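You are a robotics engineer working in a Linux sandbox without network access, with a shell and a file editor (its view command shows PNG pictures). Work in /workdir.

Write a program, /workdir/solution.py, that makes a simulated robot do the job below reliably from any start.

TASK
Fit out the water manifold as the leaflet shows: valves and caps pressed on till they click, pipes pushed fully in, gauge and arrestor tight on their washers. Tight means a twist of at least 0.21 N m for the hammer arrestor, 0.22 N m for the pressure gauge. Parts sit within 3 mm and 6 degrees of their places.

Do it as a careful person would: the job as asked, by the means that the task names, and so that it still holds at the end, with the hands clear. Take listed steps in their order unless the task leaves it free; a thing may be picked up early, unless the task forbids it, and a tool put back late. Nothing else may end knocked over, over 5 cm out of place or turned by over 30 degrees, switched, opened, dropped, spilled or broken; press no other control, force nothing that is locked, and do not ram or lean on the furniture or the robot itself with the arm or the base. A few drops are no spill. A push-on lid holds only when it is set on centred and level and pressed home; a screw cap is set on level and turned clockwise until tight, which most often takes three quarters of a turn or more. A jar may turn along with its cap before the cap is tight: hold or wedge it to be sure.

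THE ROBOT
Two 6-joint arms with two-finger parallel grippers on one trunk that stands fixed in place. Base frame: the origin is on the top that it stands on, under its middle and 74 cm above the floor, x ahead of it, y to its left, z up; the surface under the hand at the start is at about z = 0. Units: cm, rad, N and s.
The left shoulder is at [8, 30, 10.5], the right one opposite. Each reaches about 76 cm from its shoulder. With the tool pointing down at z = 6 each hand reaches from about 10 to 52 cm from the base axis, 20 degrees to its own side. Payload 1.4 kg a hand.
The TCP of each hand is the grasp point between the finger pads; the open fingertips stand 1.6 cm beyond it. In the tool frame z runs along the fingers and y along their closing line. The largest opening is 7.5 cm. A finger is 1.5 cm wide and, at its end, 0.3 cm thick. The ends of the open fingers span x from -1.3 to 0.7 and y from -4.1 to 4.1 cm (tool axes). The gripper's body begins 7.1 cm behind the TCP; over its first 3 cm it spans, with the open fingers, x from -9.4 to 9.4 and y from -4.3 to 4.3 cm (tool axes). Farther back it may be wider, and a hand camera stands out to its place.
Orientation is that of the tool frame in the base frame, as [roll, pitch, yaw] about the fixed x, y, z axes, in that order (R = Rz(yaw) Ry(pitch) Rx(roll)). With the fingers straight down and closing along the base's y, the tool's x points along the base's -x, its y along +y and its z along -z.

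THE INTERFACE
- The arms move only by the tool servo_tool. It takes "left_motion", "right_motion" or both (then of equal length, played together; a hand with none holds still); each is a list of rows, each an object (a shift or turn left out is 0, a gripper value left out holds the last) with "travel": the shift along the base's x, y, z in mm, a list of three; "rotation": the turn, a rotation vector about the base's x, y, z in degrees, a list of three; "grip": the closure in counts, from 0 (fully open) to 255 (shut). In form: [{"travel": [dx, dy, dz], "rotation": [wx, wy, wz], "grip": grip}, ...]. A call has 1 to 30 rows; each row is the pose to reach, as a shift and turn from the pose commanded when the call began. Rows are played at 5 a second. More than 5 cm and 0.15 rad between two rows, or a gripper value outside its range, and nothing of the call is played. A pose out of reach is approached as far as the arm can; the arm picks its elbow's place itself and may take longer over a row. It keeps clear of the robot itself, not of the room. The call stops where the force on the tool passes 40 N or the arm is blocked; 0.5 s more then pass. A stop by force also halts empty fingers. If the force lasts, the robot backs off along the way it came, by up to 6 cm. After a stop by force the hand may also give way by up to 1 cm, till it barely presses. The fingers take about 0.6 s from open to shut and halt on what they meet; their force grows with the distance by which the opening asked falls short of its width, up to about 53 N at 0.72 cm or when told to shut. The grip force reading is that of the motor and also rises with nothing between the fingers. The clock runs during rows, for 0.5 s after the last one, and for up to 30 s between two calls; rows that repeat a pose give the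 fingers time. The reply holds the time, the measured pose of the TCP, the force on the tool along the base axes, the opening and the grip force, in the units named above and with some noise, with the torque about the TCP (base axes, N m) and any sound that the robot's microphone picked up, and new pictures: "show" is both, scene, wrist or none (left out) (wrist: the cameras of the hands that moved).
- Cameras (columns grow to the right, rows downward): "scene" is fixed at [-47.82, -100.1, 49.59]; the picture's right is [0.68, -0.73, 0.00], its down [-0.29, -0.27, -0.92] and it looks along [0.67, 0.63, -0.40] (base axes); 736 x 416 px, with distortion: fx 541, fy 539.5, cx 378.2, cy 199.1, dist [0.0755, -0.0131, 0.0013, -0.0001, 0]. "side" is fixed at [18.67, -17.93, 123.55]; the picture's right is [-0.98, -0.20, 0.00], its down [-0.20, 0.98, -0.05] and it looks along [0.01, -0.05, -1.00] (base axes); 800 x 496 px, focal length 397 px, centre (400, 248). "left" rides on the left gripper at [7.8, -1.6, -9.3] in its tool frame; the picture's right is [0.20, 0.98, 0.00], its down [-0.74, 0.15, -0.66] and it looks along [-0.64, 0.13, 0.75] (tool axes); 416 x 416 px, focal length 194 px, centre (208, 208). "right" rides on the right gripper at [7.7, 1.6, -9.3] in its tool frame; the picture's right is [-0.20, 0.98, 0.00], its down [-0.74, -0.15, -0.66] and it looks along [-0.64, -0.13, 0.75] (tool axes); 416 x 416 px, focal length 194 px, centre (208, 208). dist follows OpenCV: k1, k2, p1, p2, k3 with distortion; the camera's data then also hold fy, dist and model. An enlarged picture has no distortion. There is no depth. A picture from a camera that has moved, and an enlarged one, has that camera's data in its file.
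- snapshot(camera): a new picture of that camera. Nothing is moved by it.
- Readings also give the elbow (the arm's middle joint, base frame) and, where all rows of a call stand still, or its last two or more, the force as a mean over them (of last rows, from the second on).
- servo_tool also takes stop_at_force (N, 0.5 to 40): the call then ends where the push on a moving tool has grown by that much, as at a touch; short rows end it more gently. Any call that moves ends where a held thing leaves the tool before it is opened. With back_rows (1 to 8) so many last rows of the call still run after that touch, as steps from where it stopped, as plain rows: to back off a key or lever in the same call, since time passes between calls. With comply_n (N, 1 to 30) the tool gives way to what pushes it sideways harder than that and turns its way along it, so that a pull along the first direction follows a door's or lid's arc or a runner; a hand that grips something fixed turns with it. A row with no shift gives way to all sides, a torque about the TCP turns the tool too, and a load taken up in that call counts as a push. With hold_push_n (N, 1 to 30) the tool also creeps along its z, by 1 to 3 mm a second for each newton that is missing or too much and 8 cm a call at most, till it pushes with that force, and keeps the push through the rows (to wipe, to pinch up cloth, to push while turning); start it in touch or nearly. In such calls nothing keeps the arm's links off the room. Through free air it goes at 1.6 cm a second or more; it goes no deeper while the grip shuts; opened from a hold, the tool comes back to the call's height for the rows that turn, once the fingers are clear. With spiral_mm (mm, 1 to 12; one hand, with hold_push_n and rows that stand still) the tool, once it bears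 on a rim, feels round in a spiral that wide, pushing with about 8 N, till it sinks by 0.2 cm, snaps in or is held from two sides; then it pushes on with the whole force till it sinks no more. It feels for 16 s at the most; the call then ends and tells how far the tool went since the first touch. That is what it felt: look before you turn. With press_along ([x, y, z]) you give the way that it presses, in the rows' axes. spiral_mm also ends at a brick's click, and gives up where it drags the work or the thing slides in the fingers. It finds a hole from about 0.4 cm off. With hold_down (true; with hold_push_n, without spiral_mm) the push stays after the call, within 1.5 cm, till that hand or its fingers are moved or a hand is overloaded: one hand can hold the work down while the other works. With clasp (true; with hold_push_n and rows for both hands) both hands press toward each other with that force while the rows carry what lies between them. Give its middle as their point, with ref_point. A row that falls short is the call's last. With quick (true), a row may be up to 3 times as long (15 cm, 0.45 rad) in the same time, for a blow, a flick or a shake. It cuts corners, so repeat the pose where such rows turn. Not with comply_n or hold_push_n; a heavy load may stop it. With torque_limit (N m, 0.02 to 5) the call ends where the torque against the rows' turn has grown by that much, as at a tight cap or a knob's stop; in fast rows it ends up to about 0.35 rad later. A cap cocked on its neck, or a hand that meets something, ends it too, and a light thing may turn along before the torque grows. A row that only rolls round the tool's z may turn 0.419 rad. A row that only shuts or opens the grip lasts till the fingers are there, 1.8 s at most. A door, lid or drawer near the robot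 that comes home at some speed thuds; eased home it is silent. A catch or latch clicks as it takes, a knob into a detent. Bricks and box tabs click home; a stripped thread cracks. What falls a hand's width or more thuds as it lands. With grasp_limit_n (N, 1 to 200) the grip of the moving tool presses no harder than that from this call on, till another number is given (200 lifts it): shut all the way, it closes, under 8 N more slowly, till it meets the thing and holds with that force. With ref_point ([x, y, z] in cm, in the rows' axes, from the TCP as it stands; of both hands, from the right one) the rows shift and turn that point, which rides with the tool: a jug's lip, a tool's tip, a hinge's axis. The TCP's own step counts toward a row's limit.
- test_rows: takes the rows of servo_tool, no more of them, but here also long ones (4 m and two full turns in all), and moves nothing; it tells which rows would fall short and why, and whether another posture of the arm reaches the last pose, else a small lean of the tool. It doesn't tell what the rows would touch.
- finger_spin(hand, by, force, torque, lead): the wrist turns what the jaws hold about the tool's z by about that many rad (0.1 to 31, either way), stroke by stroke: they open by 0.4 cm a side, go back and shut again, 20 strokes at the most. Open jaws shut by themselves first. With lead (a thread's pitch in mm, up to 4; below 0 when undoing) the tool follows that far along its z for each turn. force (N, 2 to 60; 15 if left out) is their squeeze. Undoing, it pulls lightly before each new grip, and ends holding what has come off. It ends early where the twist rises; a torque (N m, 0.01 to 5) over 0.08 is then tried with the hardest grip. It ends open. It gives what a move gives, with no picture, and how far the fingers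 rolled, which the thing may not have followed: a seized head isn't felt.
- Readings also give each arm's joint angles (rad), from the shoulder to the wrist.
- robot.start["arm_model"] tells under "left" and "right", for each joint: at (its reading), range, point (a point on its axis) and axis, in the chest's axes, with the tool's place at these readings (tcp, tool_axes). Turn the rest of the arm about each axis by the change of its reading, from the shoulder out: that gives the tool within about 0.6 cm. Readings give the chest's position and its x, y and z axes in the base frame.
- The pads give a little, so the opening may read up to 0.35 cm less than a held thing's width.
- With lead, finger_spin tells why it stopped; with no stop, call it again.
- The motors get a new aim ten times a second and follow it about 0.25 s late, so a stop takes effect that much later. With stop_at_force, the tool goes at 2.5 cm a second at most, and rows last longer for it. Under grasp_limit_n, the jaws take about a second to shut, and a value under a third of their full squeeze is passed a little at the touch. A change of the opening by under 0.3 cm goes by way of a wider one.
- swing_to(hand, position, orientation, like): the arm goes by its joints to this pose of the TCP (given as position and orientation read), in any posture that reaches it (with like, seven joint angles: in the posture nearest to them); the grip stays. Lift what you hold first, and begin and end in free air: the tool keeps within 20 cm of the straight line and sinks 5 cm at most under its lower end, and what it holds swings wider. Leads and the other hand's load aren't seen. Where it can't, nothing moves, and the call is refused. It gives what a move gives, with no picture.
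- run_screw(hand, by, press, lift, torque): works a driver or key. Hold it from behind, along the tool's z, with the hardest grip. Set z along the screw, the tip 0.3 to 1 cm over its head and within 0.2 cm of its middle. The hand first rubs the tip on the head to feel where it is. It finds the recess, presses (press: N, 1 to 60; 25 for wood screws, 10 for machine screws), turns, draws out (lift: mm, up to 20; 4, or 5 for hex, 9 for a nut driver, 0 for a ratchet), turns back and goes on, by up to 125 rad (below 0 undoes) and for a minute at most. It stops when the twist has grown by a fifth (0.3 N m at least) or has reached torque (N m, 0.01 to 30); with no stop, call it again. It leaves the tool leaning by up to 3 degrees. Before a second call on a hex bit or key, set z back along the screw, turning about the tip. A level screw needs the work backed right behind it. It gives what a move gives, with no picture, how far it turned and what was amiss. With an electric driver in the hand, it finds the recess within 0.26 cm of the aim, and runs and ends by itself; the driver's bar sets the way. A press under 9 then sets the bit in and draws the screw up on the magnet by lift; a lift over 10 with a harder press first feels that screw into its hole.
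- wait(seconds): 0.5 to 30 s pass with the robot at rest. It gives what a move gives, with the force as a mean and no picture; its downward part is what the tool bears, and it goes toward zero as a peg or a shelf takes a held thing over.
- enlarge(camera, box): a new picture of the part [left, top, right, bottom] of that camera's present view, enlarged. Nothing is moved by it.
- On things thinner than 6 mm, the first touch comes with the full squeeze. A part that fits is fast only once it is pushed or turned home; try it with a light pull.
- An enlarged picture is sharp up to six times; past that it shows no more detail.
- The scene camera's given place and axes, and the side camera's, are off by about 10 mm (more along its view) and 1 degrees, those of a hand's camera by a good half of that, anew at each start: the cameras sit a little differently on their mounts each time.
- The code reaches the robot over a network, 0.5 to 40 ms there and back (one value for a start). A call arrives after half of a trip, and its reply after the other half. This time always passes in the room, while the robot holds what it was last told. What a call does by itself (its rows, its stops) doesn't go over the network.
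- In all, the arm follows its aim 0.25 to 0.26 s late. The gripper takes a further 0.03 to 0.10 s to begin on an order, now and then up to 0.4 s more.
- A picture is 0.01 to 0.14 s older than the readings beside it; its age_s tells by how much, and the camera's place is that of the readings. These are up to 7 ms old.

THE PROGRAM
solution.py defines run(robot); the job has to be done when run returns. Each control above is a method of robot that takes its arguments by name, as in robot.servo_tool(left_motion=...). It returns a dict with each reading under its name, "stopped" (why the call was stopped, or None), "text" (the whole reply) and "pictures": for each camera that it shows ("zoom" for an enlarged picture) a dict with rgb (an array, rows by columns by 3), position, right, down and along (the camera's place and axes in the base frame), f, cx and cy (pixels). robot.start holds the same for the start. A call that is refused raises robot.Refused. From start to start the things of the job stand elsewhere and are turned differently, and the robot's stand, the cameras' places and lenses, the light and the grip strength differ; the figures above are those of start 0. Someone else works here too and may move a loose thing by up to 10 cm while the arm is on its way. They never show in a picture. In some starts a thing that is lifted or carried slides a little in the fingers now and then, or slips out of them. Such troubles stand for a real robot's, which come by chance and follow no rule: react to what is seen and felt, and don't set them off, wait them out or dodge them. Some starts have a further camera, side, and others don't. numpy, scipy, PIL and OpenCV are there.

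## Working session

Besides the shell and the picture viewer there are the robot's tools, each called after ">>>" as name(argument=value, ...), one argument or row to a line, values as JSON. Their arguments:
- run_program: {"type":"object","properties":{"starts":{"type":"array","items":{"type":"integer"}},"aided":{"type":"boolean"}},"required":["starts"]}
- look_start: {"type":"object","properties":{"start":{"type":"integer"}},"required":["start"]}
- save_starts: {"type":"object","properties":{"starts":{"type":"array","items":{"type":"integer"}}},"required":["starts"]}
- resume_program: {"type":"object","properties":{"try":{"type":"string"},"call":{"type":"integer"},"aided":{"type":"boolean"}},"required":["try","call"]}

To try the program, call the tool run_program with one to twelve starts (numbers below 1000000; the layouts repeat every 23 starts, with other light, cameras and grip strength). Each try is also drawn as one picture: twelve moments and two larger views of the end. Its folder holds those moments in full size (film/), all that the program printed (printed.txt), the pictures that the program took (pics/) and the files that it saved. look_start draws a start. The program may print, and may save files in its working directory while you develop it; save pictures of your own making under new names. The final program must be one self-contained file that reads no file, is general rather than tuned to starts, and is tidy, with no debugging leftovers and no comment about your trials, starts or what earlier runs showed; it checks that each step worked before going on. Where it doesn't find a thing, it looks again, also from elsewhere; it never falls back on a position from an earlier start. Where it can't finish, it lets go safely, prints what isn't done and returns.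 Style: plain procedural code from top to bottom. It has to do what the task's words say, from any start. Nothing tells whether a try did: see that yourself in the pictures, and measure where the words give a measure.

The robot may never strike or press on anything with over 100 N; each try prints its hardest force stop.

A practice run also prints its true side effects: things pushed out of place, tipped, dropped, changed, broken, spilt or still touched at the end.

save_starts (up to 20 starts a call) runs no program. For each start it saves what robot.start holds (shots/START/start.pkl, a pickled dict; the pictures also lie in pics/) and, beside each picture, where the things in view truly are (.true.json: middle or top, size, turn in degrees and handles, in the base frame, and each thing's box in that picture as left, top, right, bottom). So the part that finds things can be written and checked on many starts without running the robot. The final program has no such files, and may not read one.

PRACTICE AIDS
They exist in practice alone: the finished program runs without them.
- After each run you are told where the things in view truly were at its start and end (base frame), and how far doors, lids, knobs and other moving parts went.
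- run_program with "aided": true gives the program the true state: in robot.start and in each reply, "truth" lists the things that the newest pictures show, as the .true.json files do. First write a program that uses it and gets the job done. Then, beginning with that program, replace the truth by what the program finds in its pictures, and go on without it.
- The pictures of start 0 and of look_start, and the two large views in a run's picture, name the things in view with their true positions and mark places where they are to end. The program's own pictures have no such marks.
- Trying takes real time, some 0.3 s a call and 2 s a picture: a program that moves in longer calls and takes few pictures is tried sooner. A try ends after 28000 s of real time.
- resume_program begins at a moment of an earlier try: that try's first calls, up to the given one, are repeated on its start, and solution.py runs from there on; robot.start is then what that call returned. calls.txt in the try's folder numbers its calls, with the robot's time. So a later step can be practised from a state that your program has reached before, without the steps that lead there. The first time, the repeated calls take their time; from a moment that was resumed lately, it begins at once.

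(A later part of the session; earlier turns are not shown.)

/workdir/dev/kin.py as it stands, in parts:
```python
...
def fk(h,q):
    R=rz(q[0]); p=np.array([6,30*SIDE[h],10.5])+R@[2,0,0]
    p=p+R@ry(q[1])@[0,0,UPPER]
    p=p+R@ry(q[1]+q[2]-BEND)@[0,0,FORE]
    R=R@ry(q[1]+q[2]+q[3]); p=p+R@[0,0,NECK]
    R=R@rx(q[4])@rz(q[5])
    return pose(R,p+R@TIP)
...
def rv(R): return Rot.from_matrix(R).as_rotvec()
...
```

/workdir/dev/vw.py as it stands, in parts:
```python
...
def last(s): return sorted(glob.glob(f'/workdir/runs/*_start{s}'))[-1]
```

>>> run_program(
  starts=[1,3],
)

```text
start 1: the program ran to its end; ended at 76 s after 42 calls; force stops 2, the hardest at 48 N; side effects: none; picture: runs/008_start1/film.png
truly, at the start (base frame, cm): red tee handle middle [24.1, 20.0, 0.9], turned 167.0 degrees; red pipe middle [11.0, 3.4, 0.8], turned -111.0 degrees; red tee handle middle [39.1, -32.1, 0.9], turned -13.0 degrees; red pipe middle [13.5, -4.6, 0.8], turned -62.0 degrees; blue tee handle middle [40.1, 4.6, 0.9], turned -109.0 degrees; blue pipe middle [37.5, 13.9, 0.8], turned -126.0 degrees; blue tee handle middle [48.5, -4.6, 0.9], turned -71.0 degrees; blue pipe middle [18.4, -10.8, 0.8], turned -88.0 degrees; fiber washer middle [21.0, -63.4, 1.8], turned -90.0 degrees; fiber washer middle [20.9, -69.6, 1.8], turned -93.0 degrees; stop valve middle [29.8, -69.0, 3.4], turned 52.0 degrees; stop valve middle [43.2, -74.7, 3.4], turned 124.0 degrees; stop valve middle [21.7, -39.2, 3.4], turned 119.0 degrees; stop valve middle [44.0, -42.8, 3.4], turned -152.0 degrees; blanking cap middle [45.2, -54.7, 1.4], turned 15.0 degrees; blanking cap middle [39.8, -20.7, 1.4], turned 153.0 degrees
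truly, at the end (base frame, cm): red tee handle middle [24.1, 20.0, 0.9], turned 167.0 degrees; red pipe middle [11.0, 3.4, 0.8], turned -111.0 degrees; red tee handle middle [39.1, -32.1, 0.9], turned -13.0 degrees; red pipe middle [13.5, -4.6, 0.8], turned -62.0 degrees; blue tee handle middle [40.1, 4.6, 0.9], turned -109.0 degrees; blue pipe middle [37.5, 13.9, 0.8], turned -126.0 degrees; blue tee handle middle [48.5, -4.6, 0.9], turned -71.0 degrees; blue pipe middle [18.4, -10.8, 0.8], turned -88.0 degrees; fiber washer middle [21.0, -63.4, 1.8], turned -90.0 degrees; fiber washer middle [20.9, -69.6, 1.8], turned -93.0 degrees; stop valve middle [29.8, -69.0, 3.4], turned 52.0 degrees; stop valve middle [43.2, -74.7, 3.4], turned 124.0 degrees; stop valve middle [21.7, -39.2, 3.4], turned 119.0 degrees; stop valve middle [44.0, -42.8, 3.4], turned -152.0 degrees; blanking cap middle [45.2, -54.7, 1.4], turned 15.0 degrees; blanking cap middle [39.8, -20.7, 1.4], turned 153.0 degrees

start 3: the program ran to its end; ended at 260 s after 86 calls; force stops 0; side effects: none; picture: runs/008_start3/film.png
truly, at the start (base frame, cm): red tee handle middle [37.7, -14.8, 0.9], turned 174.0 degrees; red pipe middle [32.5, 18.3, 0.8], turned -92.0 degrees; red tee handle middle [50.1, -30.1, 0.9], turned 39.0 degrees; red pipe middle [24.5, 5.5, 1.8], turned -90.0 degrees; blue tee handle middle [16.2, -20.1, 0.9], turned -95.0 degrees; blue pipe middle [35.1, 4.1, 0.8], turned -91.0 degrees; blue tee handle middle [22.9, -23.3, 0.9], turned -157.0 degrees; blue pipe middle [25.7, -3.0, 0.8], turned 102.0 degrees; fiber washer middle [21.0, -63.6, 1.8], turned -93.0 degrees; fiber washer middle [20.7, -69.5, 1.8], turned -93.0 degrees; stop valve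 middle [31.5, -60.8, 3.4], turned 168.0 degrees; stop valve middle [22.0, -46.2, 3.4], turned 122.0 degrees; stop valve middle [14.8, -64.4, 3.4], turned 30.0 degrees; stop valve middle [37.9, -71.5, 3.4], turned -138.0 degrees; blanking cap middle [37.4, -36.1, 1.4], turned -149.0 degrees; blanking cap middle [49.6, -59.6, 1.4], turned -123.0 degrees
truly, at the end (base frame, cm): red tee handle middle [37.7, -14.8, 0.9], turned 174.0 degrees; red pipe middle [32.5, 18.3, 0.8], turned -92.0 degrees; red tee handle middle [50.1, -30.1, 0.9], turned 39.0 degrees; red pipe middle [24.5, 5.5, 1.8], turned -90.0 degrees; blue tee handle middle [16.2, -20.1, 0.9], turned -95.0 degrees; blue pipe middle [35.1, 4.1, 0.8], turned -91.0 degrees; blue tee handle middle [22.9, -23.3, 0.9], turned -157.0 degrees; blue pipe middle [25.7, -3.0, 0.8], turned 102.0 degrees; fiber washer middle [21.0, -63.6, 1.8], turned -93.0 degrees; fiber washer middle [20.7, -69.5, 1.8], turned -93.0 degrees; stop valve middle [31.5, -60.8, 3.4], turned 168.0 degrees; stop valve middle [22.0, -46.2, 3.4], turned 122.0 degrees; stop valve middle [14.8, -64.4, 3.4], turned 30.0 degrees; stop valve middle [37.9, -71.5, 3.4], turned -138.0 degrees; blanking cap middle [37.4, -36.1, 1.4], turned -149.0 degrees; blanking cap middle [49.6, -59.6, 1.4], turned -123.0 degrees
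```

```bash
cd /workdir; cat runs/008_start1/log.txt | sed 's/right_//g'; cat > /tmp/t.py <<'E'
import sys; sys.path.insert(0,'/workdir/dev')
from kin import *; from vw import *
np.set_printoptions(precision=1,suppress=True,linewidth=190)
R=pickle.load(open(last(3)+'/out.pkl','rb'))
for k,v in R.items():
    e=np.array([a[2]-a[0] for a in v])*1000; d=np.array([a[1] for a in v]); c=np.array([np.linalg.lstsq(np.c_[np.ones(len(e)),d[:,j]],e[:,j])[0] for j in range(6)]); r=e-c[:,0]-c[:,1]*d
    print(k,'mean',c[:,0],'lag',c[:,1],'sd',r.std(0),'mm',10*np.std([fk('right',a[0]+x/1000)[:3,3]-fk('right',a[0])[:3,3] for a,x in zip(v,r)],0))
R=pickle.load(open(last(1)+'/out.pkl','rb'))
X=[];Y=[]
for v in R.values():
    for qc,q,r in v:
        T=fk('right',q); J=np.array([np.r_[(B[:3,3]-T[:3,3])/100,rv(B[:3,:3]@T[:3,:3].T)]/1e-5 for B in (fk('right',q+1e-5*e) for e in np.eye(6))])
        X.append(qc-q); Y.append(-J@np.r_[r['right_mean force'],r['right_ft_torque']])
X=np.array(X);Y=np.array(Y)
for j in range(6): c=np.polyfit(X[:,j],Y[:,j],1); print(j,c,np.ptp(X[:,j]),(np.polyval(c,X[:,j])-Y[:,j]).std())
E
python3 /tmp/t.py
```

```text
3 [7.85, -58.09, 3.48] [-0.1, -0.17, 1.94] [0.13, -0.04, -0.01] [ 6. 13.  6. -9.  2.  4.]
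2 [7.86, -58.14, 2.5] [-0.55, 0.12, 1.59] [0.05, 0.0, 0.0] [  5.  11.   9. -11.   2.   6.]
1.5 [7.92, -58.21, 1.99] [-0.55, 0.15, 2.05] [0.04, -0.05, 0.01] [  3.   9.  11. -10.   2.   6.]
1 [7.9, -58.25, 1.92] [-0.86, -1.76, 6.34] [0.14, -0.1, 0.03] [  4.  15.  22. -27.   2.   7.]
0.5 [7.9, -58.25, 1.9] [-0.84, -2.41, 10.29] [0.13, -0.05, 0.02] [  4.  25.  30. -43.   2.   7.]
0 [7.89, -58.25, 1.88] [-0.88, -2.93, 13.45] [0.17, -0.02, 0.03] [  4.  33.  40. -62.   2.   7.]
-0.5 [7.89, -58.26, 1.82] [-0.57, -4.0, 17.09] [0.2, -0.07, 0.04] [  4.  41.  50. -78.   2.   7.]
-1 [7.9, -58.26, 1.79] [-1.31, -3.75, 20.29] [0.23, -0.06, 0.01] [  4.  50.  59. -96.   2.   7.]
-1.5 [7.92, -58.23, 1.74] [-1.01, -3.35, 23.36] [0.25, -0.07, 0.01] [   3.   62.   63. -111.    2.    6.]
-1 [7.93, -58.23, 1.77] [-1.09, -3.06, 19.36] [0.25, -0.09, 0.01] [  3.  52.  55. -93.   2.   6.]
0 [7.93, -58.25, 1.85] [-0.97, -1.74, 12.29] [0.12, -0.12, 0.02] [  3.  36.  36. -56.   2.   6.]
1 [7.91, -58.24, 1.92] [-0.5, -0.06, 5.44] [0.0, -0.07, 0.03] [  4.  21.  15. -20.   2.   6.]
2 [7.92, -58.16, 1.96] [-0.71, 1.71, -0.95] [-0.07, -0.01, 0.0] [ 3.  5. -6. 13.  2.  6.]
4 [7.94, -57.76, 3.45] [-0.29, -0.22, -2.78] [-0.08, -0.03, 0.0] [  2. -13. -10.   7.   2.   4.]
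3 [7.93, -58.03, 3.41] [-0.02, 0.59, 2.07] [0.04, 0.02, 0.05] [ -0.  10.  11. -17.  -4.   8.]
2 [7.91, -58.09, 2.31] [0.06, 0.55, 2.15] [0.06, 0.04, 0.02] [ -1.   5.  11. -14.  -5.   8.]
1.5 [7.94, -58.07, 1.86] [-0.31, 0.96, 5.06] [0.13, 0.07, 0.0] [ -1.   7.  12. -17.  -4.   7.]
1 [7.99, -58.06, 1.82] [-1.91, 4.23, 10.93] [0.18, 0.01, -0.01] [  0.  20.  22. -40.   1.   6.]
0.5 [7.97, -58.06, 1.79] [-3.33, 6.26, 16.76] [0.18, 0.0, -0.01] [  6.  35.  29. -59.  10.   7.]
0 [7.95, -58.05, 1.75] [-4.36, 9.29, 21.32] [0.24, -0.05, 0.01] [ 10.  52.  36. -79.  16.   8.]
-0.5 [7.95, -57.97, 1.44] [-6.29, 12.59, 25.71] [0.26, -0.03, -0.01] [ 12.  58.  43. -99.  18.   8.]
-1 [7.93, -57.96, 1.4] [-7.28, 16.03, 31.16] [0.25, -0.04, 0.02] [  17.   74.   52. -123.   25.    7.]
STOP stopped in row 2 (right hand): the force on the tool passed its limit at 48 N (the readings are from after the stop); the commanded pose is now the measured one
-1.5 [8.07, -58.12, 1.97] None [0.01, -0.08, 0.0] [0. 0. 0. 0. 0. 0.]
STOP stopped in row 3 (right hand): the force on the tool passed its limit at 44 N (the readings are from after the stop); the commanded pose is now the measured one
-1 [8.09, -58.01, 1.88] [-10.28, 21.72, 41.38] [0.11, -0.01, -0.03] [0. 0. 0. 0. 0. 0.]
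0 [8.06, -57.98, 1.62] [-5.11, 12.05, 22.74] [0.18, -0.1, 0.02] [ 23.  47.  28. -68.  44.  11.]
1 [8.08, -58.04, 1.82] [-4.32, 6.92, 9.7] [-0.01, -0.13, 0.08] [ 20.  24.   6. -16.  41.  10.]
2 [8.0, -57.94, 1.87] [-0.92, 2.81, -1.05] [-0.1, -0.08, 0.05] [ 16.  -1. -13.  19.  28.  10.]
4 [7.89, -57.89, 3.43] [-1.12, -0.1, -2.76] [-0.1, -0.04, 0.04] [ 10. -14. -13.  19.  11.   8.]
[8.04, -58.02, 2.92] [3.134, 0.016, 1.632]
['time_s: 51.2', 'position: [7.97, -58.23, 1.79]', 'orientation: [3.135, 0.021, 1.634]', 'wrist_force: [-0.4, -2.3, 21.4]', 'mean force: [-0.4, -2.21, 15.39]', 'ft_torque: [0.21, -0.08, -0.09]', 'joint angles: [-1.506, 0.271, 0.0, 1.951, 0.901, 1.564, 0.003]', "right joints allow a turn about the tool's z of: [2.094, -2.094]", 'stops so far: 2, the hardest at 48 N']
['time_s: 52.3', 'position: [7.97, -58.23, 1.79]', 'orientation: [3.135, 0.021, 1.634]', 'wrist_force: [-0.6, -1.8, 19.7]', 'mean force: [-0.74, -2.53, 20.85]', 'ft_torque: [0.25, -0.04, -0.04]', 'joint angles: [-1.506, 0.271, 0.0, 1.951, 0.901, 1.564, 0.003]', "right joints allow a turn about the tool's z of: [2.094, -2.094]", 'stops so far: 2, the hardest at 48 N']
['time_s: 53.5', 'position: [7.93, -58.21, 1.89]', 'orientation: [3.135, 0.023, 1.632]', 'wrist_force: [0.3, 1.1, 7.7]', 'mean force: [0.23, 1.21, 6.85]', 'ft_torque: [-0.04, -0.04, -0.07]', 'joint angles: [-1.506, 0.267, 0.0, 1.948, 0.902, 1.564, 0.003]', "right joints allow a turn about the tool's z of: [2.094, -2.094]", 'stops so far: 2, the hardest at 48 N']
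['time_s: 70.2', 'position: [7.91, -58.2, 1.88]', 'orientation: [3.128, 0.026, 1.644]', 'wrist_force: [-0.2, -1.4, 11.0]', 'mean force: [0.37, 0.09, 10.58]', 'ft_torque: [0.07, -0.05, 0.03]', 'joint angles: [-1.51, 0.265, 0.0, 1.953, 0.899, 1.557, -0.01]', "right joints allow a turn about the tool's z of: [2.094, -2.094]", 'the right tool went since the first touch: [-0.01, 0.01, 0.0]', 'stops so far: 2, the hardest at 48 N']
['time_s: 71.3', 'position: [7.91, -58.2, 1.88]', 'orientation: [3.128, 0.026, 1.644]', 'wrist_force: [-0.1, -0.9, 10.7]', 'mean force: [-0.03, -0.93, 10.05]', 'ft_torque: [0.08, -0.05, 0.08]', 'joint angles: [-1.51, 0.265, 0.0, 1.953, 0.899, 1.557, -0.012]', "right joints allow a turn about the tool's z of: [2.094, -2.094]", 'stops so far: 2, the hardest at 48 N']
['time_s: 72.5', 'position: [7.91, -57.59, 2.11]', 'orientation: [3.128, -0.002, 1.644]', 'wrist_force: [-0.4, 3.7, -1.4]', 'mean force: [-0.31, 2.75, -1.08]', 'ft_torque: [-0.04, -0.1, 0.06]', 'joint angles: [-1.508, 0.264, 0.0, 1.95, 0.93, 1.557, -0.01]', "right joints allow a turn about the tool's z of: [2.094, -2.094]", 'stops so far: 2, the hardest at 48 N']
['time_s: 73.9', 'position: [7.98, -57.82, 2.0]', 'orientation: [3.127, 0.007, 1.646]', 'wrist_force: [0.5, -0.1, 0.1]', 'ft_torque: [0.07, -0.04, 0.03]', 'joint angles: [-1.508, 0.267, 0.0, 1.95, 0.92, 1.557, -0.01]', "right joints allow a turn about the tool's z of: [2.094, -2.094]", 'stops so far: 2, the hardest at 48 N', "stopped in row 2 (right hand): the force on the tool changed by as much as was asked; the commanded pose now lies on the row's line, as far along as the tool got"]
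['time_s: 75.1', 'position: [7.89, -57.8, 1.98]', 'orientation: [3.135, 0.005, 1.648]', 'wrist_force: [-1.4, 2.4, 1.1]', 'mean force: [-0.65, 1.89, 0.14]', 'ft_torque: [0.0, -0.05, 0.01]', 'joint angles: [-1.504, 0.267, 0.0, 1.948, 0.922, 1.564, -0.01]', "right joints allow a turn about the tool's z of: [2.094, -2.094]", 'stops so far: 2, the hardest at 48 N']
['time_s: 76.2', 'position: [7.93, -57.68, 3.27]', 'orientation: [3.135, -0.017, 1.646]', 'wrist_force: [-0.4, -1.4, -2.2]', 'mean force: [-0.15, 0.06, -3.04]', 'ft_torque: [-0.05, -0.05, 0.05]', 'joint angles: [-1.504, 0.264, 0.0, 1.902, 0.993, 1.564, -0.009]', "right joints allow a turn about the tool's z of: [2.094, -2.094]", 'stops so far: 2, the hardest at 48 N']
plain mean [0.9 2.  1.8 1.  0.4 0.5] lag [ -4.3  -9.   -8.8 -12.8  -7.7  -5.2] sd [2.1 4.  3.7 2.2 2.5 2.7] mm [0.5 1.  1.2]
ease mean [-0.6  3.7 -1.3  1.5  0.6  0.2] lag [ -4.6 -11.   -9.4 -13.   -7.9  -6.3] sd [1.9 2.3 3.  2.6 2.8 2.9] mm [0.5 0.6 0.5]
dith25 mean [ 0.2  4.6 -2.1  1.8  0.6  1.6] lag [ 0.  -1.4  0.2 -0.8 -0.6  0.1] sd [2.3 1.9 3.3 3.4 1.9 2.2] mm [0.6 0.5 0.6]
dith40 mean [-0.9  3.5 -0.5  2.8  0.8  0.8] lag [-0.2 -1.5 -1.9  0.4 -0.3 -1.4] sd [1.7 2.  3.5 3.4 1.6 2.5] mm [0.5 0.8 0.8]
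dith15 mean [ 0.1  5.  -0.8  2.1  0.7  0.4] lag [-0.5 -2.3 -1.4 -3.9 -0.4 -0.1] sd [1.4 2.5 3.5 2.9 1.5 2.2] mm [0.5 0.9 0.6]
circ mean [-0.8  3.8 -1.   2.7  0.8  1. ] lag [-0.6  0.9  0.3 -1.2 -0.3 -1.8] sd [1.5 2.2 2.8 2.6 1.2 1.4] mm [0.4 0.7 0.5]Traceback (most recent call last):
  File "/tmp/t.py", line 13, in <module>
    X.append(qc-q); Y.append(-J@np.r_[r['right_mean force'],r['right_ft_torque']])
                                      ~^^^^^^^^^^^^^^^^^^^^
KeyError: 'right_mean force'
```

```bash
cd /workdir; ls; ls dev runs; wc -l dev/*.py solution.py
```

```text
dev
pics
runs
shots
solution.py
start0
v
dev:
__pycache__
ba.py
cal1.pkl
cal1.py
cal2.pkl
cal3.py
cm.pkl
exp.py
fing.py
fixed2.pkl
kin.py
parts.py
tri.py
vis0.py
vw.py

runs:
002_start1
004_start9
005_start1
005_start2
005_start3
006_start2
007_start1
007_start2
007_start3
007_start4
007_start7
007_start8
008_start1
008_start3
   38 dev/ba.py
   27 dev/cal1.py
   32 dev/cal3.py
   36 dev/exp.py
   39 dev/fing.py
   42 dev/kin.py
   35 dev/parts.py
   40 dev/tri.py
  113 dev/vis0.py
   11 dev/vw.py
   32 solution.py
  445 total
```

```bash
cd /workdir/dev; cat kin.py exp.py vw.py
```

```text
import numpy as np
from scipy.spatial.transform import Rotation as Rot
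SIDE={'left':1.0,'right':-1.0}
UPPER=26.4; FORE=np.hypot(24.5,6.0); BEND=np.arctan2(6.0,24.5); NECK=7.4; TIP=np.array([4.4,0.0,16.63])
def rx(a): c,s=np.cos(a),np.sin(a); return np.array([[1,0,0],[0,c,-s],[0,s,c]])
def ry(a): c,s=np.cos(a),np.sin(a); return np.array([[c,0,s],[0,1,0],[-s,0,c]])
def rz(a): c,s=np.cos(a),np.sin(a); return np.array([[c,-s,0],[s,c,0],[0,0,1]])
def pose(R=np.eye(3),p=(0,0,0)):
    T=np.eye(4); T[:3,:3]=R; T[:3,3]=p; return T
def inv(T): return pose(T[:3,:3].T,-T[:3,:3].T@T[:3,3])
def jq(r,h):
    q=np.array(r[h+'_joint angles'])[[0,1,3,4,5,6]].copy()
    return conv(q,h)
def conv(q,h):
    q=np.array(q,float); q[4]-=np.pi/2
    if h=='left': q[[0,4,5]]*=-1
    return q
def fk(h,q):
    R=rz(q[0]); p=np.array([6,30*SIDE[h],10.5])+R@[2,0,0]
    p=p+R@ry(q[1])@[0,0,UPPER]
    p=p+R@ry(q[1]+q[2]-BEND)@[0,0,FORE]
    R=R@ry(q[1]+q[2]+q[3]); p=p+R@[0,0,NECK]
    R=R@rx(q[4])@rz(q[5])
    return pose(R,p+R@TIP)
def ik(h,T):
    R=T[:3,:3]; w=T[:3,3]-R@TIP-[6,30*SIDE[h],10.5]
    q0=np.arctan2(w[1],w[0]); M=rz(-q0)@R
    ph=np.arctan2(M[0,2],M[2,2])%(2*np.pi); q4=-np.arcsin(np.clip(M[1,2],-1,1)); q5=np.arctan2(M[1,0],M[1,1])
    x=np.hypot(w[0],w[1])-2-NECK*np.sin(ph); z=w[2]-NECK*np.cos(ph)
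    c=(x*x+z*z-UPPER**2-FORE**2)/(2*UPPER*FORE)
    if abs(c)>1: return None
    e=np.arccos(c); q1=np.arctan2(x,z)-np.arctan2(FORE*np.sin(e),UPPER+FORE*c)
    return np.array([q0,q1,e+BEND,ph-q1-e-BEND,q4,q5])
LO=np.array([-2.58,-1.535,0.035,-1.535,-1.535,-2.059]);HI=np.array([2.58,2.059,3.054,1.535,1.535,2.059])
def ok(q): return q is not None and (q>LO).all() and (q<HI).all()
def rd(r,h): return pose(Rot.from_euler('xyz',r[h+'_orientation']).as_matrix(),r[h+'_position'])
def rv(R): return Rot.from_matrix(R).as_rotvec()
def rm(v): return Rot.from_rotvec(v).as_matrix()
def row(T0,T,grip=None):
    d={'travel':((T[:3,3]-T0[:3,3])*10).tolist(),'rotation':np.degrees(rv(T[:3,:3]@T0[:3,:3].T)).tolist()}
    if grip is not None: d['grip']=grip
    return d
import pickle,time
from kin import *
np.set_printoptions(precision=3,suppress=True,linewidth=170)
LOG=open('log.txt','w')
def log(*a): print(*a,file=LOG,flush=True)
class Arm:
    def __init__(s,robot,h):
        s.robot=robot; s.h=h; s.r=robot.start; s.cmd=rd(s.r,h); s.qc=ik(h,s.cmd)
    def rows(s,Ts,grip=None,**kw):
        while Ts:
            part,Ts=Ts[:30],Ts[30:]
            s.r=s.robot.servo_tool(**{s.h+'_motion':[row(s.cmd,T,grip) for T in part]},**kw)
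            s.cmd=part[-1]; s.qc=ik(s.h,s.cmd)
            if s.r['stopped']: log('STOP',s.r['stopped']); s.cmd=s.T; s.qc=s.q; break
        return s.r
    def go(s,q,hold=0,**kw):
        if np.shape(q)==(4,4): q=ik(s.h,q)
        assert ok(q),q
        n=1
        while True:
            Ts=[fk(s.h,s.qc+(q-s.qc)*i/n) for i in range(n+1)]
            if all(np.linalg.norm(a[:3,3]-b[:3,3])<4.5 and np.linalg.norm(rv(a[:3,:3].T@b[:3,:3]))<0.14 for a,b in zip(Ts,Ts[1:])): break
            n+=1
        return s.rows(Ts[1:]+[Ts[-1]]*hold,**kw)
    @property
    def T(s): return rd(s.r,s.h)
    @property
    def q(s): return ik(s.h,s.T)
def campose(p): return pose(np.c_[p['right'],p['down'],p['along']],p['position'])
def proj(p,X):
    c=(np.atleast_2d(X)-p['position'])@np.c_[p['right'],p['down'],p['along']]
    return c[:,:2]/c[:,2:]*p['f']+[p['cx'],p['cy']],c[:,2]
def zoom(robot,cam,X,size):
    p=robot.start['pictures'][cam]; uv,z=proj(p,X); uv=uv[0]; h=size*p['f']/z[0]/2; H,W=p['rgb'].shape[:2]; w=h*W/H
    uv=np.clip(uv,[w,h],[W-w,H-h])
    return robot.enlarge(camera=cam,box=[int(v) for v in (uv[0]-w,uv[1]-h,uv[0]+w,uv[1]+h)])['pictures']['zoom']
import numpy as np, cv2, glob, pickle
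from PIL import Image
def sheet(ims,cols,name,scale=1):
    H=max(i.shape[0] for i in ims); W=max(i.shape[1] for i in ims)
    rows=-(-len(ims)//cols); o=np.zeros((rows*H,cols*W,3),np.uint8)
    for k,i in enumerate(ims):
        if i.ndim==2: i=np.dstack([i]*3)
        o[k//cols*H:k//cols*H+i.shape[0],k%cols*W:k%cols*W+i.shape[1]]=i
    if scale!=1: o=cv2.resize(o,None,fx=scale,fy=scale,interpolation=cv2.INTER_AREA if scale<1 else cv2.INTER_CUBIC)
    Image.fromarray(o).save('/workdir/v/'+name+'.png')
def last(s): return sorted(glob.glob(f'/workdir/runs/*_start{s}'))[-1]
```

```bash
cd /workdir/dev; cat vis0.py
```

```text
import os
os.environ['OPENBLAS_NUM_THREADS']='1'
import numpy as np, cv2
from itertools import product
from scipy.spatial import ConvexHull
from kin import *
cv2.setNumThreads(1)
def apply(T,X): return np.asarray(X,float)@T[:3,:3].T+T[:3,3]
def turned(profile,T=np.eye(4),sides=36):
    a=np.arange(sides)*2*np.pi/sides
    return apply(T,[(r*np.cos(t),r*np.sin(t),z) for r,z in profile for t in a])
def block(lo,hi,bevel=0.0):
    lo,hi=np.array(lo,float),np.array(hi,float)
    return np.array([c for inset in (1-np.eye(3))*bevel for c in product(*zip(lo+inset,hi-inset))])
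def at(x=0,y=0,z=0,R=np.eye(3)): return pose(R,(x,y,z))
def shape(pieces,step=0.2):
    solids,edges=[],[]
    for k,(paint,points) in enumerate(pieces):
        hull=ConvexHull(points); N=hull.equations[:,:3]
        for i,ns in enumerate(hull.neighbors):
            for c,j in enumerate(ns):
                if j>i and N[i]@N[j]<0.99999:
                    a,b=points[np.delete(hull.simplices[i],c)]; L=np.linalg.norm(b-a); n=max(1,round(L/step))
                    if L>0.06: edges+=[np.r_[a+(b-a)*(t+.5)/n,(b-a)/L,N[i],N[j],N[i]@N[j]<0.87,k] for t in range(n)]
        mid=(points.min(0)+points.max(0))/2
        solids.append((np.unique(hull.equations.round(6),axis=0),mid,np.linalg.norm(points-mid,axis=1).max()))
    e=np.array(edges)
    return {'solids':solids,'edges':e[np.random.default_rng(0).permutation(len(e))]}
def hidden(S,eye,X,margin=0.015):
    out=np.zeros(len(X),bool); D=X-eye; L=np.linalg.norm(D,axis=1); U=D/L[:,None]
    for planes,mid,rad in S['solids']:
        m=mid-eye; t=np.clip(U@m,0,L)
        i=np.flatnonzero((m@m-2*t*(U@m)+t*t<rad*rad)&~out)
        if len(i):
            den=D[i]@planes[:,:3].T; num=-(planes[:,:3]@eye+planes[:,3]+margin)
            t=num/np.where(den==0,1e-12,den)
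            out[i]=np.where(den<0,t,0).max(1)<np.where(den>=0,t,1).min(1).clip(max=1)
    return out
def pixels(p,C): return C[...,:2]/np.maximum(C[...,2:],0.1)*p['f']+[p['cx']-.5,p['cy']-.5]
def prepare(p):
    if 'grad' not in p:
        g=np.log(cv2.GaussianBlur(p['rgb'].astype(np.float32),(0,0),0.9)+20)
        p['grad']=[cv2.Sobel(g,-1,1,0,scale=1/8),cv2.Sobel(g,-1,0,1,scale=1/8)]
    return p
def outline(p,S,T,others=(),most=600):
    """T: model->camera"""
    e=S['edges']; eye=inv(T)[:3,3]; v=eye-e[:,:3]; v/=np.linalg.norm(v,axis=1)[:,None]
    a=(v*e[:,6:9]).sum(1); b=(v*e[:,9:12]).sum(1)
    sil=a*b<0; keep=sil|((a>0.05)&(b>0.05)&(e[:,12]>0))
    C=apply(T,e[:,:3]); uv=pixels(p,C); H,W=p['rgb'].shape[:2]
    i=np.flatnonzero(keep&(C[:,2]>2)&(uv>3).all(1)&(uv<[W-4,H-4]).all(1))[:2*most]
    i=i[~hidden(S,eye,e[i,:3])]
    for O,TO in others:
        i=i[~hidden(O,inv(TO)[:3,3],apply(inv(TO),C[i]),-0.15)]
    i=i[:most]; C=C[i]; uv=uv[i]
    t=pixels(p,C+0.01*e[i,3:6]@T[:3,:3].T)-uv; t/=np.linalg.norm(t,axis=1)[:,None]+1e-12
    return i,C,uv,t[:,::-1]*[1,-1],sil[i]
def search(p,uv,n,L):
    s=np.arange(-L,L+1); xy=(uv[:,None]+n[:,None]*s[None,:,None]).astype(np.float32)
    gx,gy=[cv2.remap(g,xy,None,cv2.INTER_LINEAR) for g in prepare(p)['grad']]
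    nx,ny=n[:,0,None,None].astype(np.float32),n[:,1,None,None].astype(np.float32)
    m=np.linalg.norm(gx*nx+gy*ny,axis=2); tang=np.linalg.norm(gx*ny-gy*nx,axis=2)
    c=m[:,1:-1]; peak=(c>m[:,:-2])&(c>=m[:,2:])
    st=np.where(peak,np.maximum(c-1.5*tang[:,1:-1],0),0); st=st*st/(st*st+0.06**2)
    d=s[1:-1]+0.5*(m[:,2:]-m[:,:-2])/np.maximum(2*c-m[:,2:]-m[:,:-2],1e-6)*peak
    k=np.argsort(-st,axis=1)[:,:5]
    return np.take_along_axis(d,k,1),np.take_along_axis(st,k,1)
def jac(p,C,n):
    return np.c_[n,-(n*C[:,:2]).sum(1)/C[:,2]]*(p['f']/C[:,2:])
def fit(p,S,T,Ls,others=(),sd=(.1,.1,.1,3,3,3),most=600):
    for L in Ls:
        i,C,uv,n,sil=outline(p,S,T,others,most)
        if len(i)<20: return T,0,np.eye(6)
        d,st=search(p,uv,n,L); g=jac(p,C,n); c=C.mean(0); J=np.c_[np.cross(C-c,g),g]; x=np.zeros(6)
        for sg in np.geomspace(L/2,max(0.7,L/6),8):
            w=st*np.exp(-0.5*((d-(J@x)[:,None])/sg)**2); W=w.sum(1); y=(w*d).sum(1)/(W+1e-9); q=W/(W+0.2)*np.where(sil,1,.6)
            A=J.T@(J*q[:,None])/sg**2/10; x=np.linalg.solve(A+np.diag(1/np.square(sd)),J.T@(q*y)/sg**2/10)
        R=rm(x[:3]); T=pose(R,c+x[3:]-R@c)@T
    J=np.c_[np.cross(C,g),g]
    return T,w.max(1).mean(),J.T@(J*q[:,None])
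def draw(p,S,T,others=(),im=None,k=2,col=(0,255,0)):
    if im is None: im=cv2.resize(p['rgb'],None,fx=k,fy=k,interpolation=cv2.INTER_CUBIC)
    i,C,uv,n,sil=outline(p,S,T,others,4000)
    for u,s in zip((uv+.5)*k-.5,sil): cv2.circle(im,tuple(int(round(v)) for v in u),1,col if s else (255,0,255),-1)
    return im
def campose(p): return pose(Rot.from_matrix(np.c_[p['right'],p['down'],p['along']]).as_matrix(),p['position'])
def manifold(d):
    P=[('white',block((-d['px'],-d['py'],0),(d['px'],d['py'],d['pz']),0.12))]
    for s,paint in ((1,'red'),(-1,'blue')):
        P.append((paint,block((d['lx0'],s*d['ly0'],1),(d['lx1'],s*d['ly1'],d['pz']+.01))))
        r=d['tr'];P.append(('copper',turned([(r-.25,d['t0']),(r,d['t0']+.25),(r,d['t1']-.25),(r-.25,d['t1'])],at(z=d['tz'],R=rx(-s*np.pi/2)))))
        for y in (d['c0'],d['c1']):
            for x in (-d['cx'],d['cx']): P.append((paint,block((x-d['cw'],s*y-d['cl'],1),(x+d['cw'],s*y+d['cl'],d['cz']),0.13)))
        for y in (d['s0'],d['s1'],d['s2']):
            P.append(('copper',turned([(d['kr'],4),(d['kr'],d['kz']-.15),(d['kr']-.15,d['kz'])],at(y=s*y))))
            P.append(('copper',turned([(d['sr'],5),(d['sr'],d['sz']-d['sc']),(d['sr']-d['sc'],d['sz'])],at(y=s*y))))
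        P.append(('brass',turned([(d['hr'],d['h0']),(d['hr'],d['h1'])],at(y=s*d['b']),6)))
        P.append(('brass',turned([(d['br'],5),(d['br'],d['bz']-.12),(d['bt'],d['bz'])],at(y=s*d['b']))))
    return shape(P,0.3)
def valve(d):
    O=at(z=d['oz'],R=rx(np.pi/2)); r=d['r']; o=d['or']
    return shape([('black',turned([(d['rr']-.08,0),(d['rr'],.08),(d['rr'],d['rz'])])),('brass',turned([(r,d['rz']),(r,d['z']-d['c']),(r-d['c'],d['z'])])),
     ('brass',turned([(d['hr'],5),(d['hr'],d['hz'])],at(R=rz(np.pi/2)),6)),('steel',block((-d['s'],-d['s'],5),(d['s'],d['s'],d['top']))),
     ('brass',turned([(o,d['o0']),(o,d['o1'])],O)),('black',turned([(d['br'],d['o1']),(d['br'],d['o2']-.1),(d['br']-.1,d['o2'])],O)),('dark',turned([(d['bore'],3),(d['bore'],d['o2']+.01)],O))])
def cap(d): return shape([('black',turned([(d['r'],0),(d['r'],d['z']-d['c']),(d['t'],d['z'])]))])
def washer(d): return shape([('green',turned([(d['r'],0),(d['r'],d['z'])],sides=60)),('hole',turned([(d['i'],0.2),(d['i'],d['z']+.001)],sides=48))])
def gauge(d): return shape([('brass',turned([(d['n'],0),(d['n'],3)])),('black',turned([(d['r']-d['c'],d['z0']),(d['r'],d['z0']+d['c']),(d['r'],d['z']-d['c']),(d['t'],d['z'])],sides=60))])
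def arrestor(d): return shape([('brass',turned([(d['n'],0),(d['n'],d['z0'])])),('copper',turned([(d['r'],1),(d['r'],d['z']-d['c']),(d['t'],d['z'])]))])
def handle(d): return shape([('red',block((-d['x'],-d['y'],0),(d['x'],d['y'],d['z']),d['c']))],0.12)
def pipe(d): return shape([('red',turned([(d['r'],-d['l']),(d['r'],d['l'])],at(R=ry(np.pi/2)))),('dark',turned([(d['i'],-d['l']-.001),(d['i'],d['l']+.001)],at(R=ry(np.pi/2))))])
DIM={'manifold':dict(px=4.75,py=25.5,pz=1.5,lx0=-4.4,lx1=-2.6,ly0=8.35,ly1=17.35,tr=1.25,t0=1.6,t1=24.2,tz=3.4,c0=6.6,c1=18.15,cx=1.47,cw=.42,cl=.6,cz=4.4,s0=3.9,s1=9.3,s2=14.7,kr=1.15,kz=5.4,sr=.8,sz=7.6,sc=.12,hr=1.85,h0=4.4,h1=5.6,b=21.5,br=.97,bt=.9,bz=7.25),
'valve':{'r':1.4,'rr':1.4,'rz':.4,'z':5.4,'c':.2,'hr':.85,'hz':5.8,'s':.32,'top':6.8,'oz':3.8,'or':1.2,'o0':1.35,'o1':3.4,'o2':3.8,'br':1.25,'bore':.87},
'cap':dict(r=1.27,z=2.8,c=.17,t=1.1),'washer':dict(r=1.6,z=.5,i=1.1),'gauge':dict(n=1.5,r=2.7,c=.25,z0=2.2,z=4.4,t=2.4),'arrestor':dict(n=1.52,z0=2,r=1.35,z=8.9,c=.55,t=.8),'handle':dict(x=2,y=.8,z=1.8,c=.3),'pipe':dict(r=.8,l=4.5,i=.55)}
```

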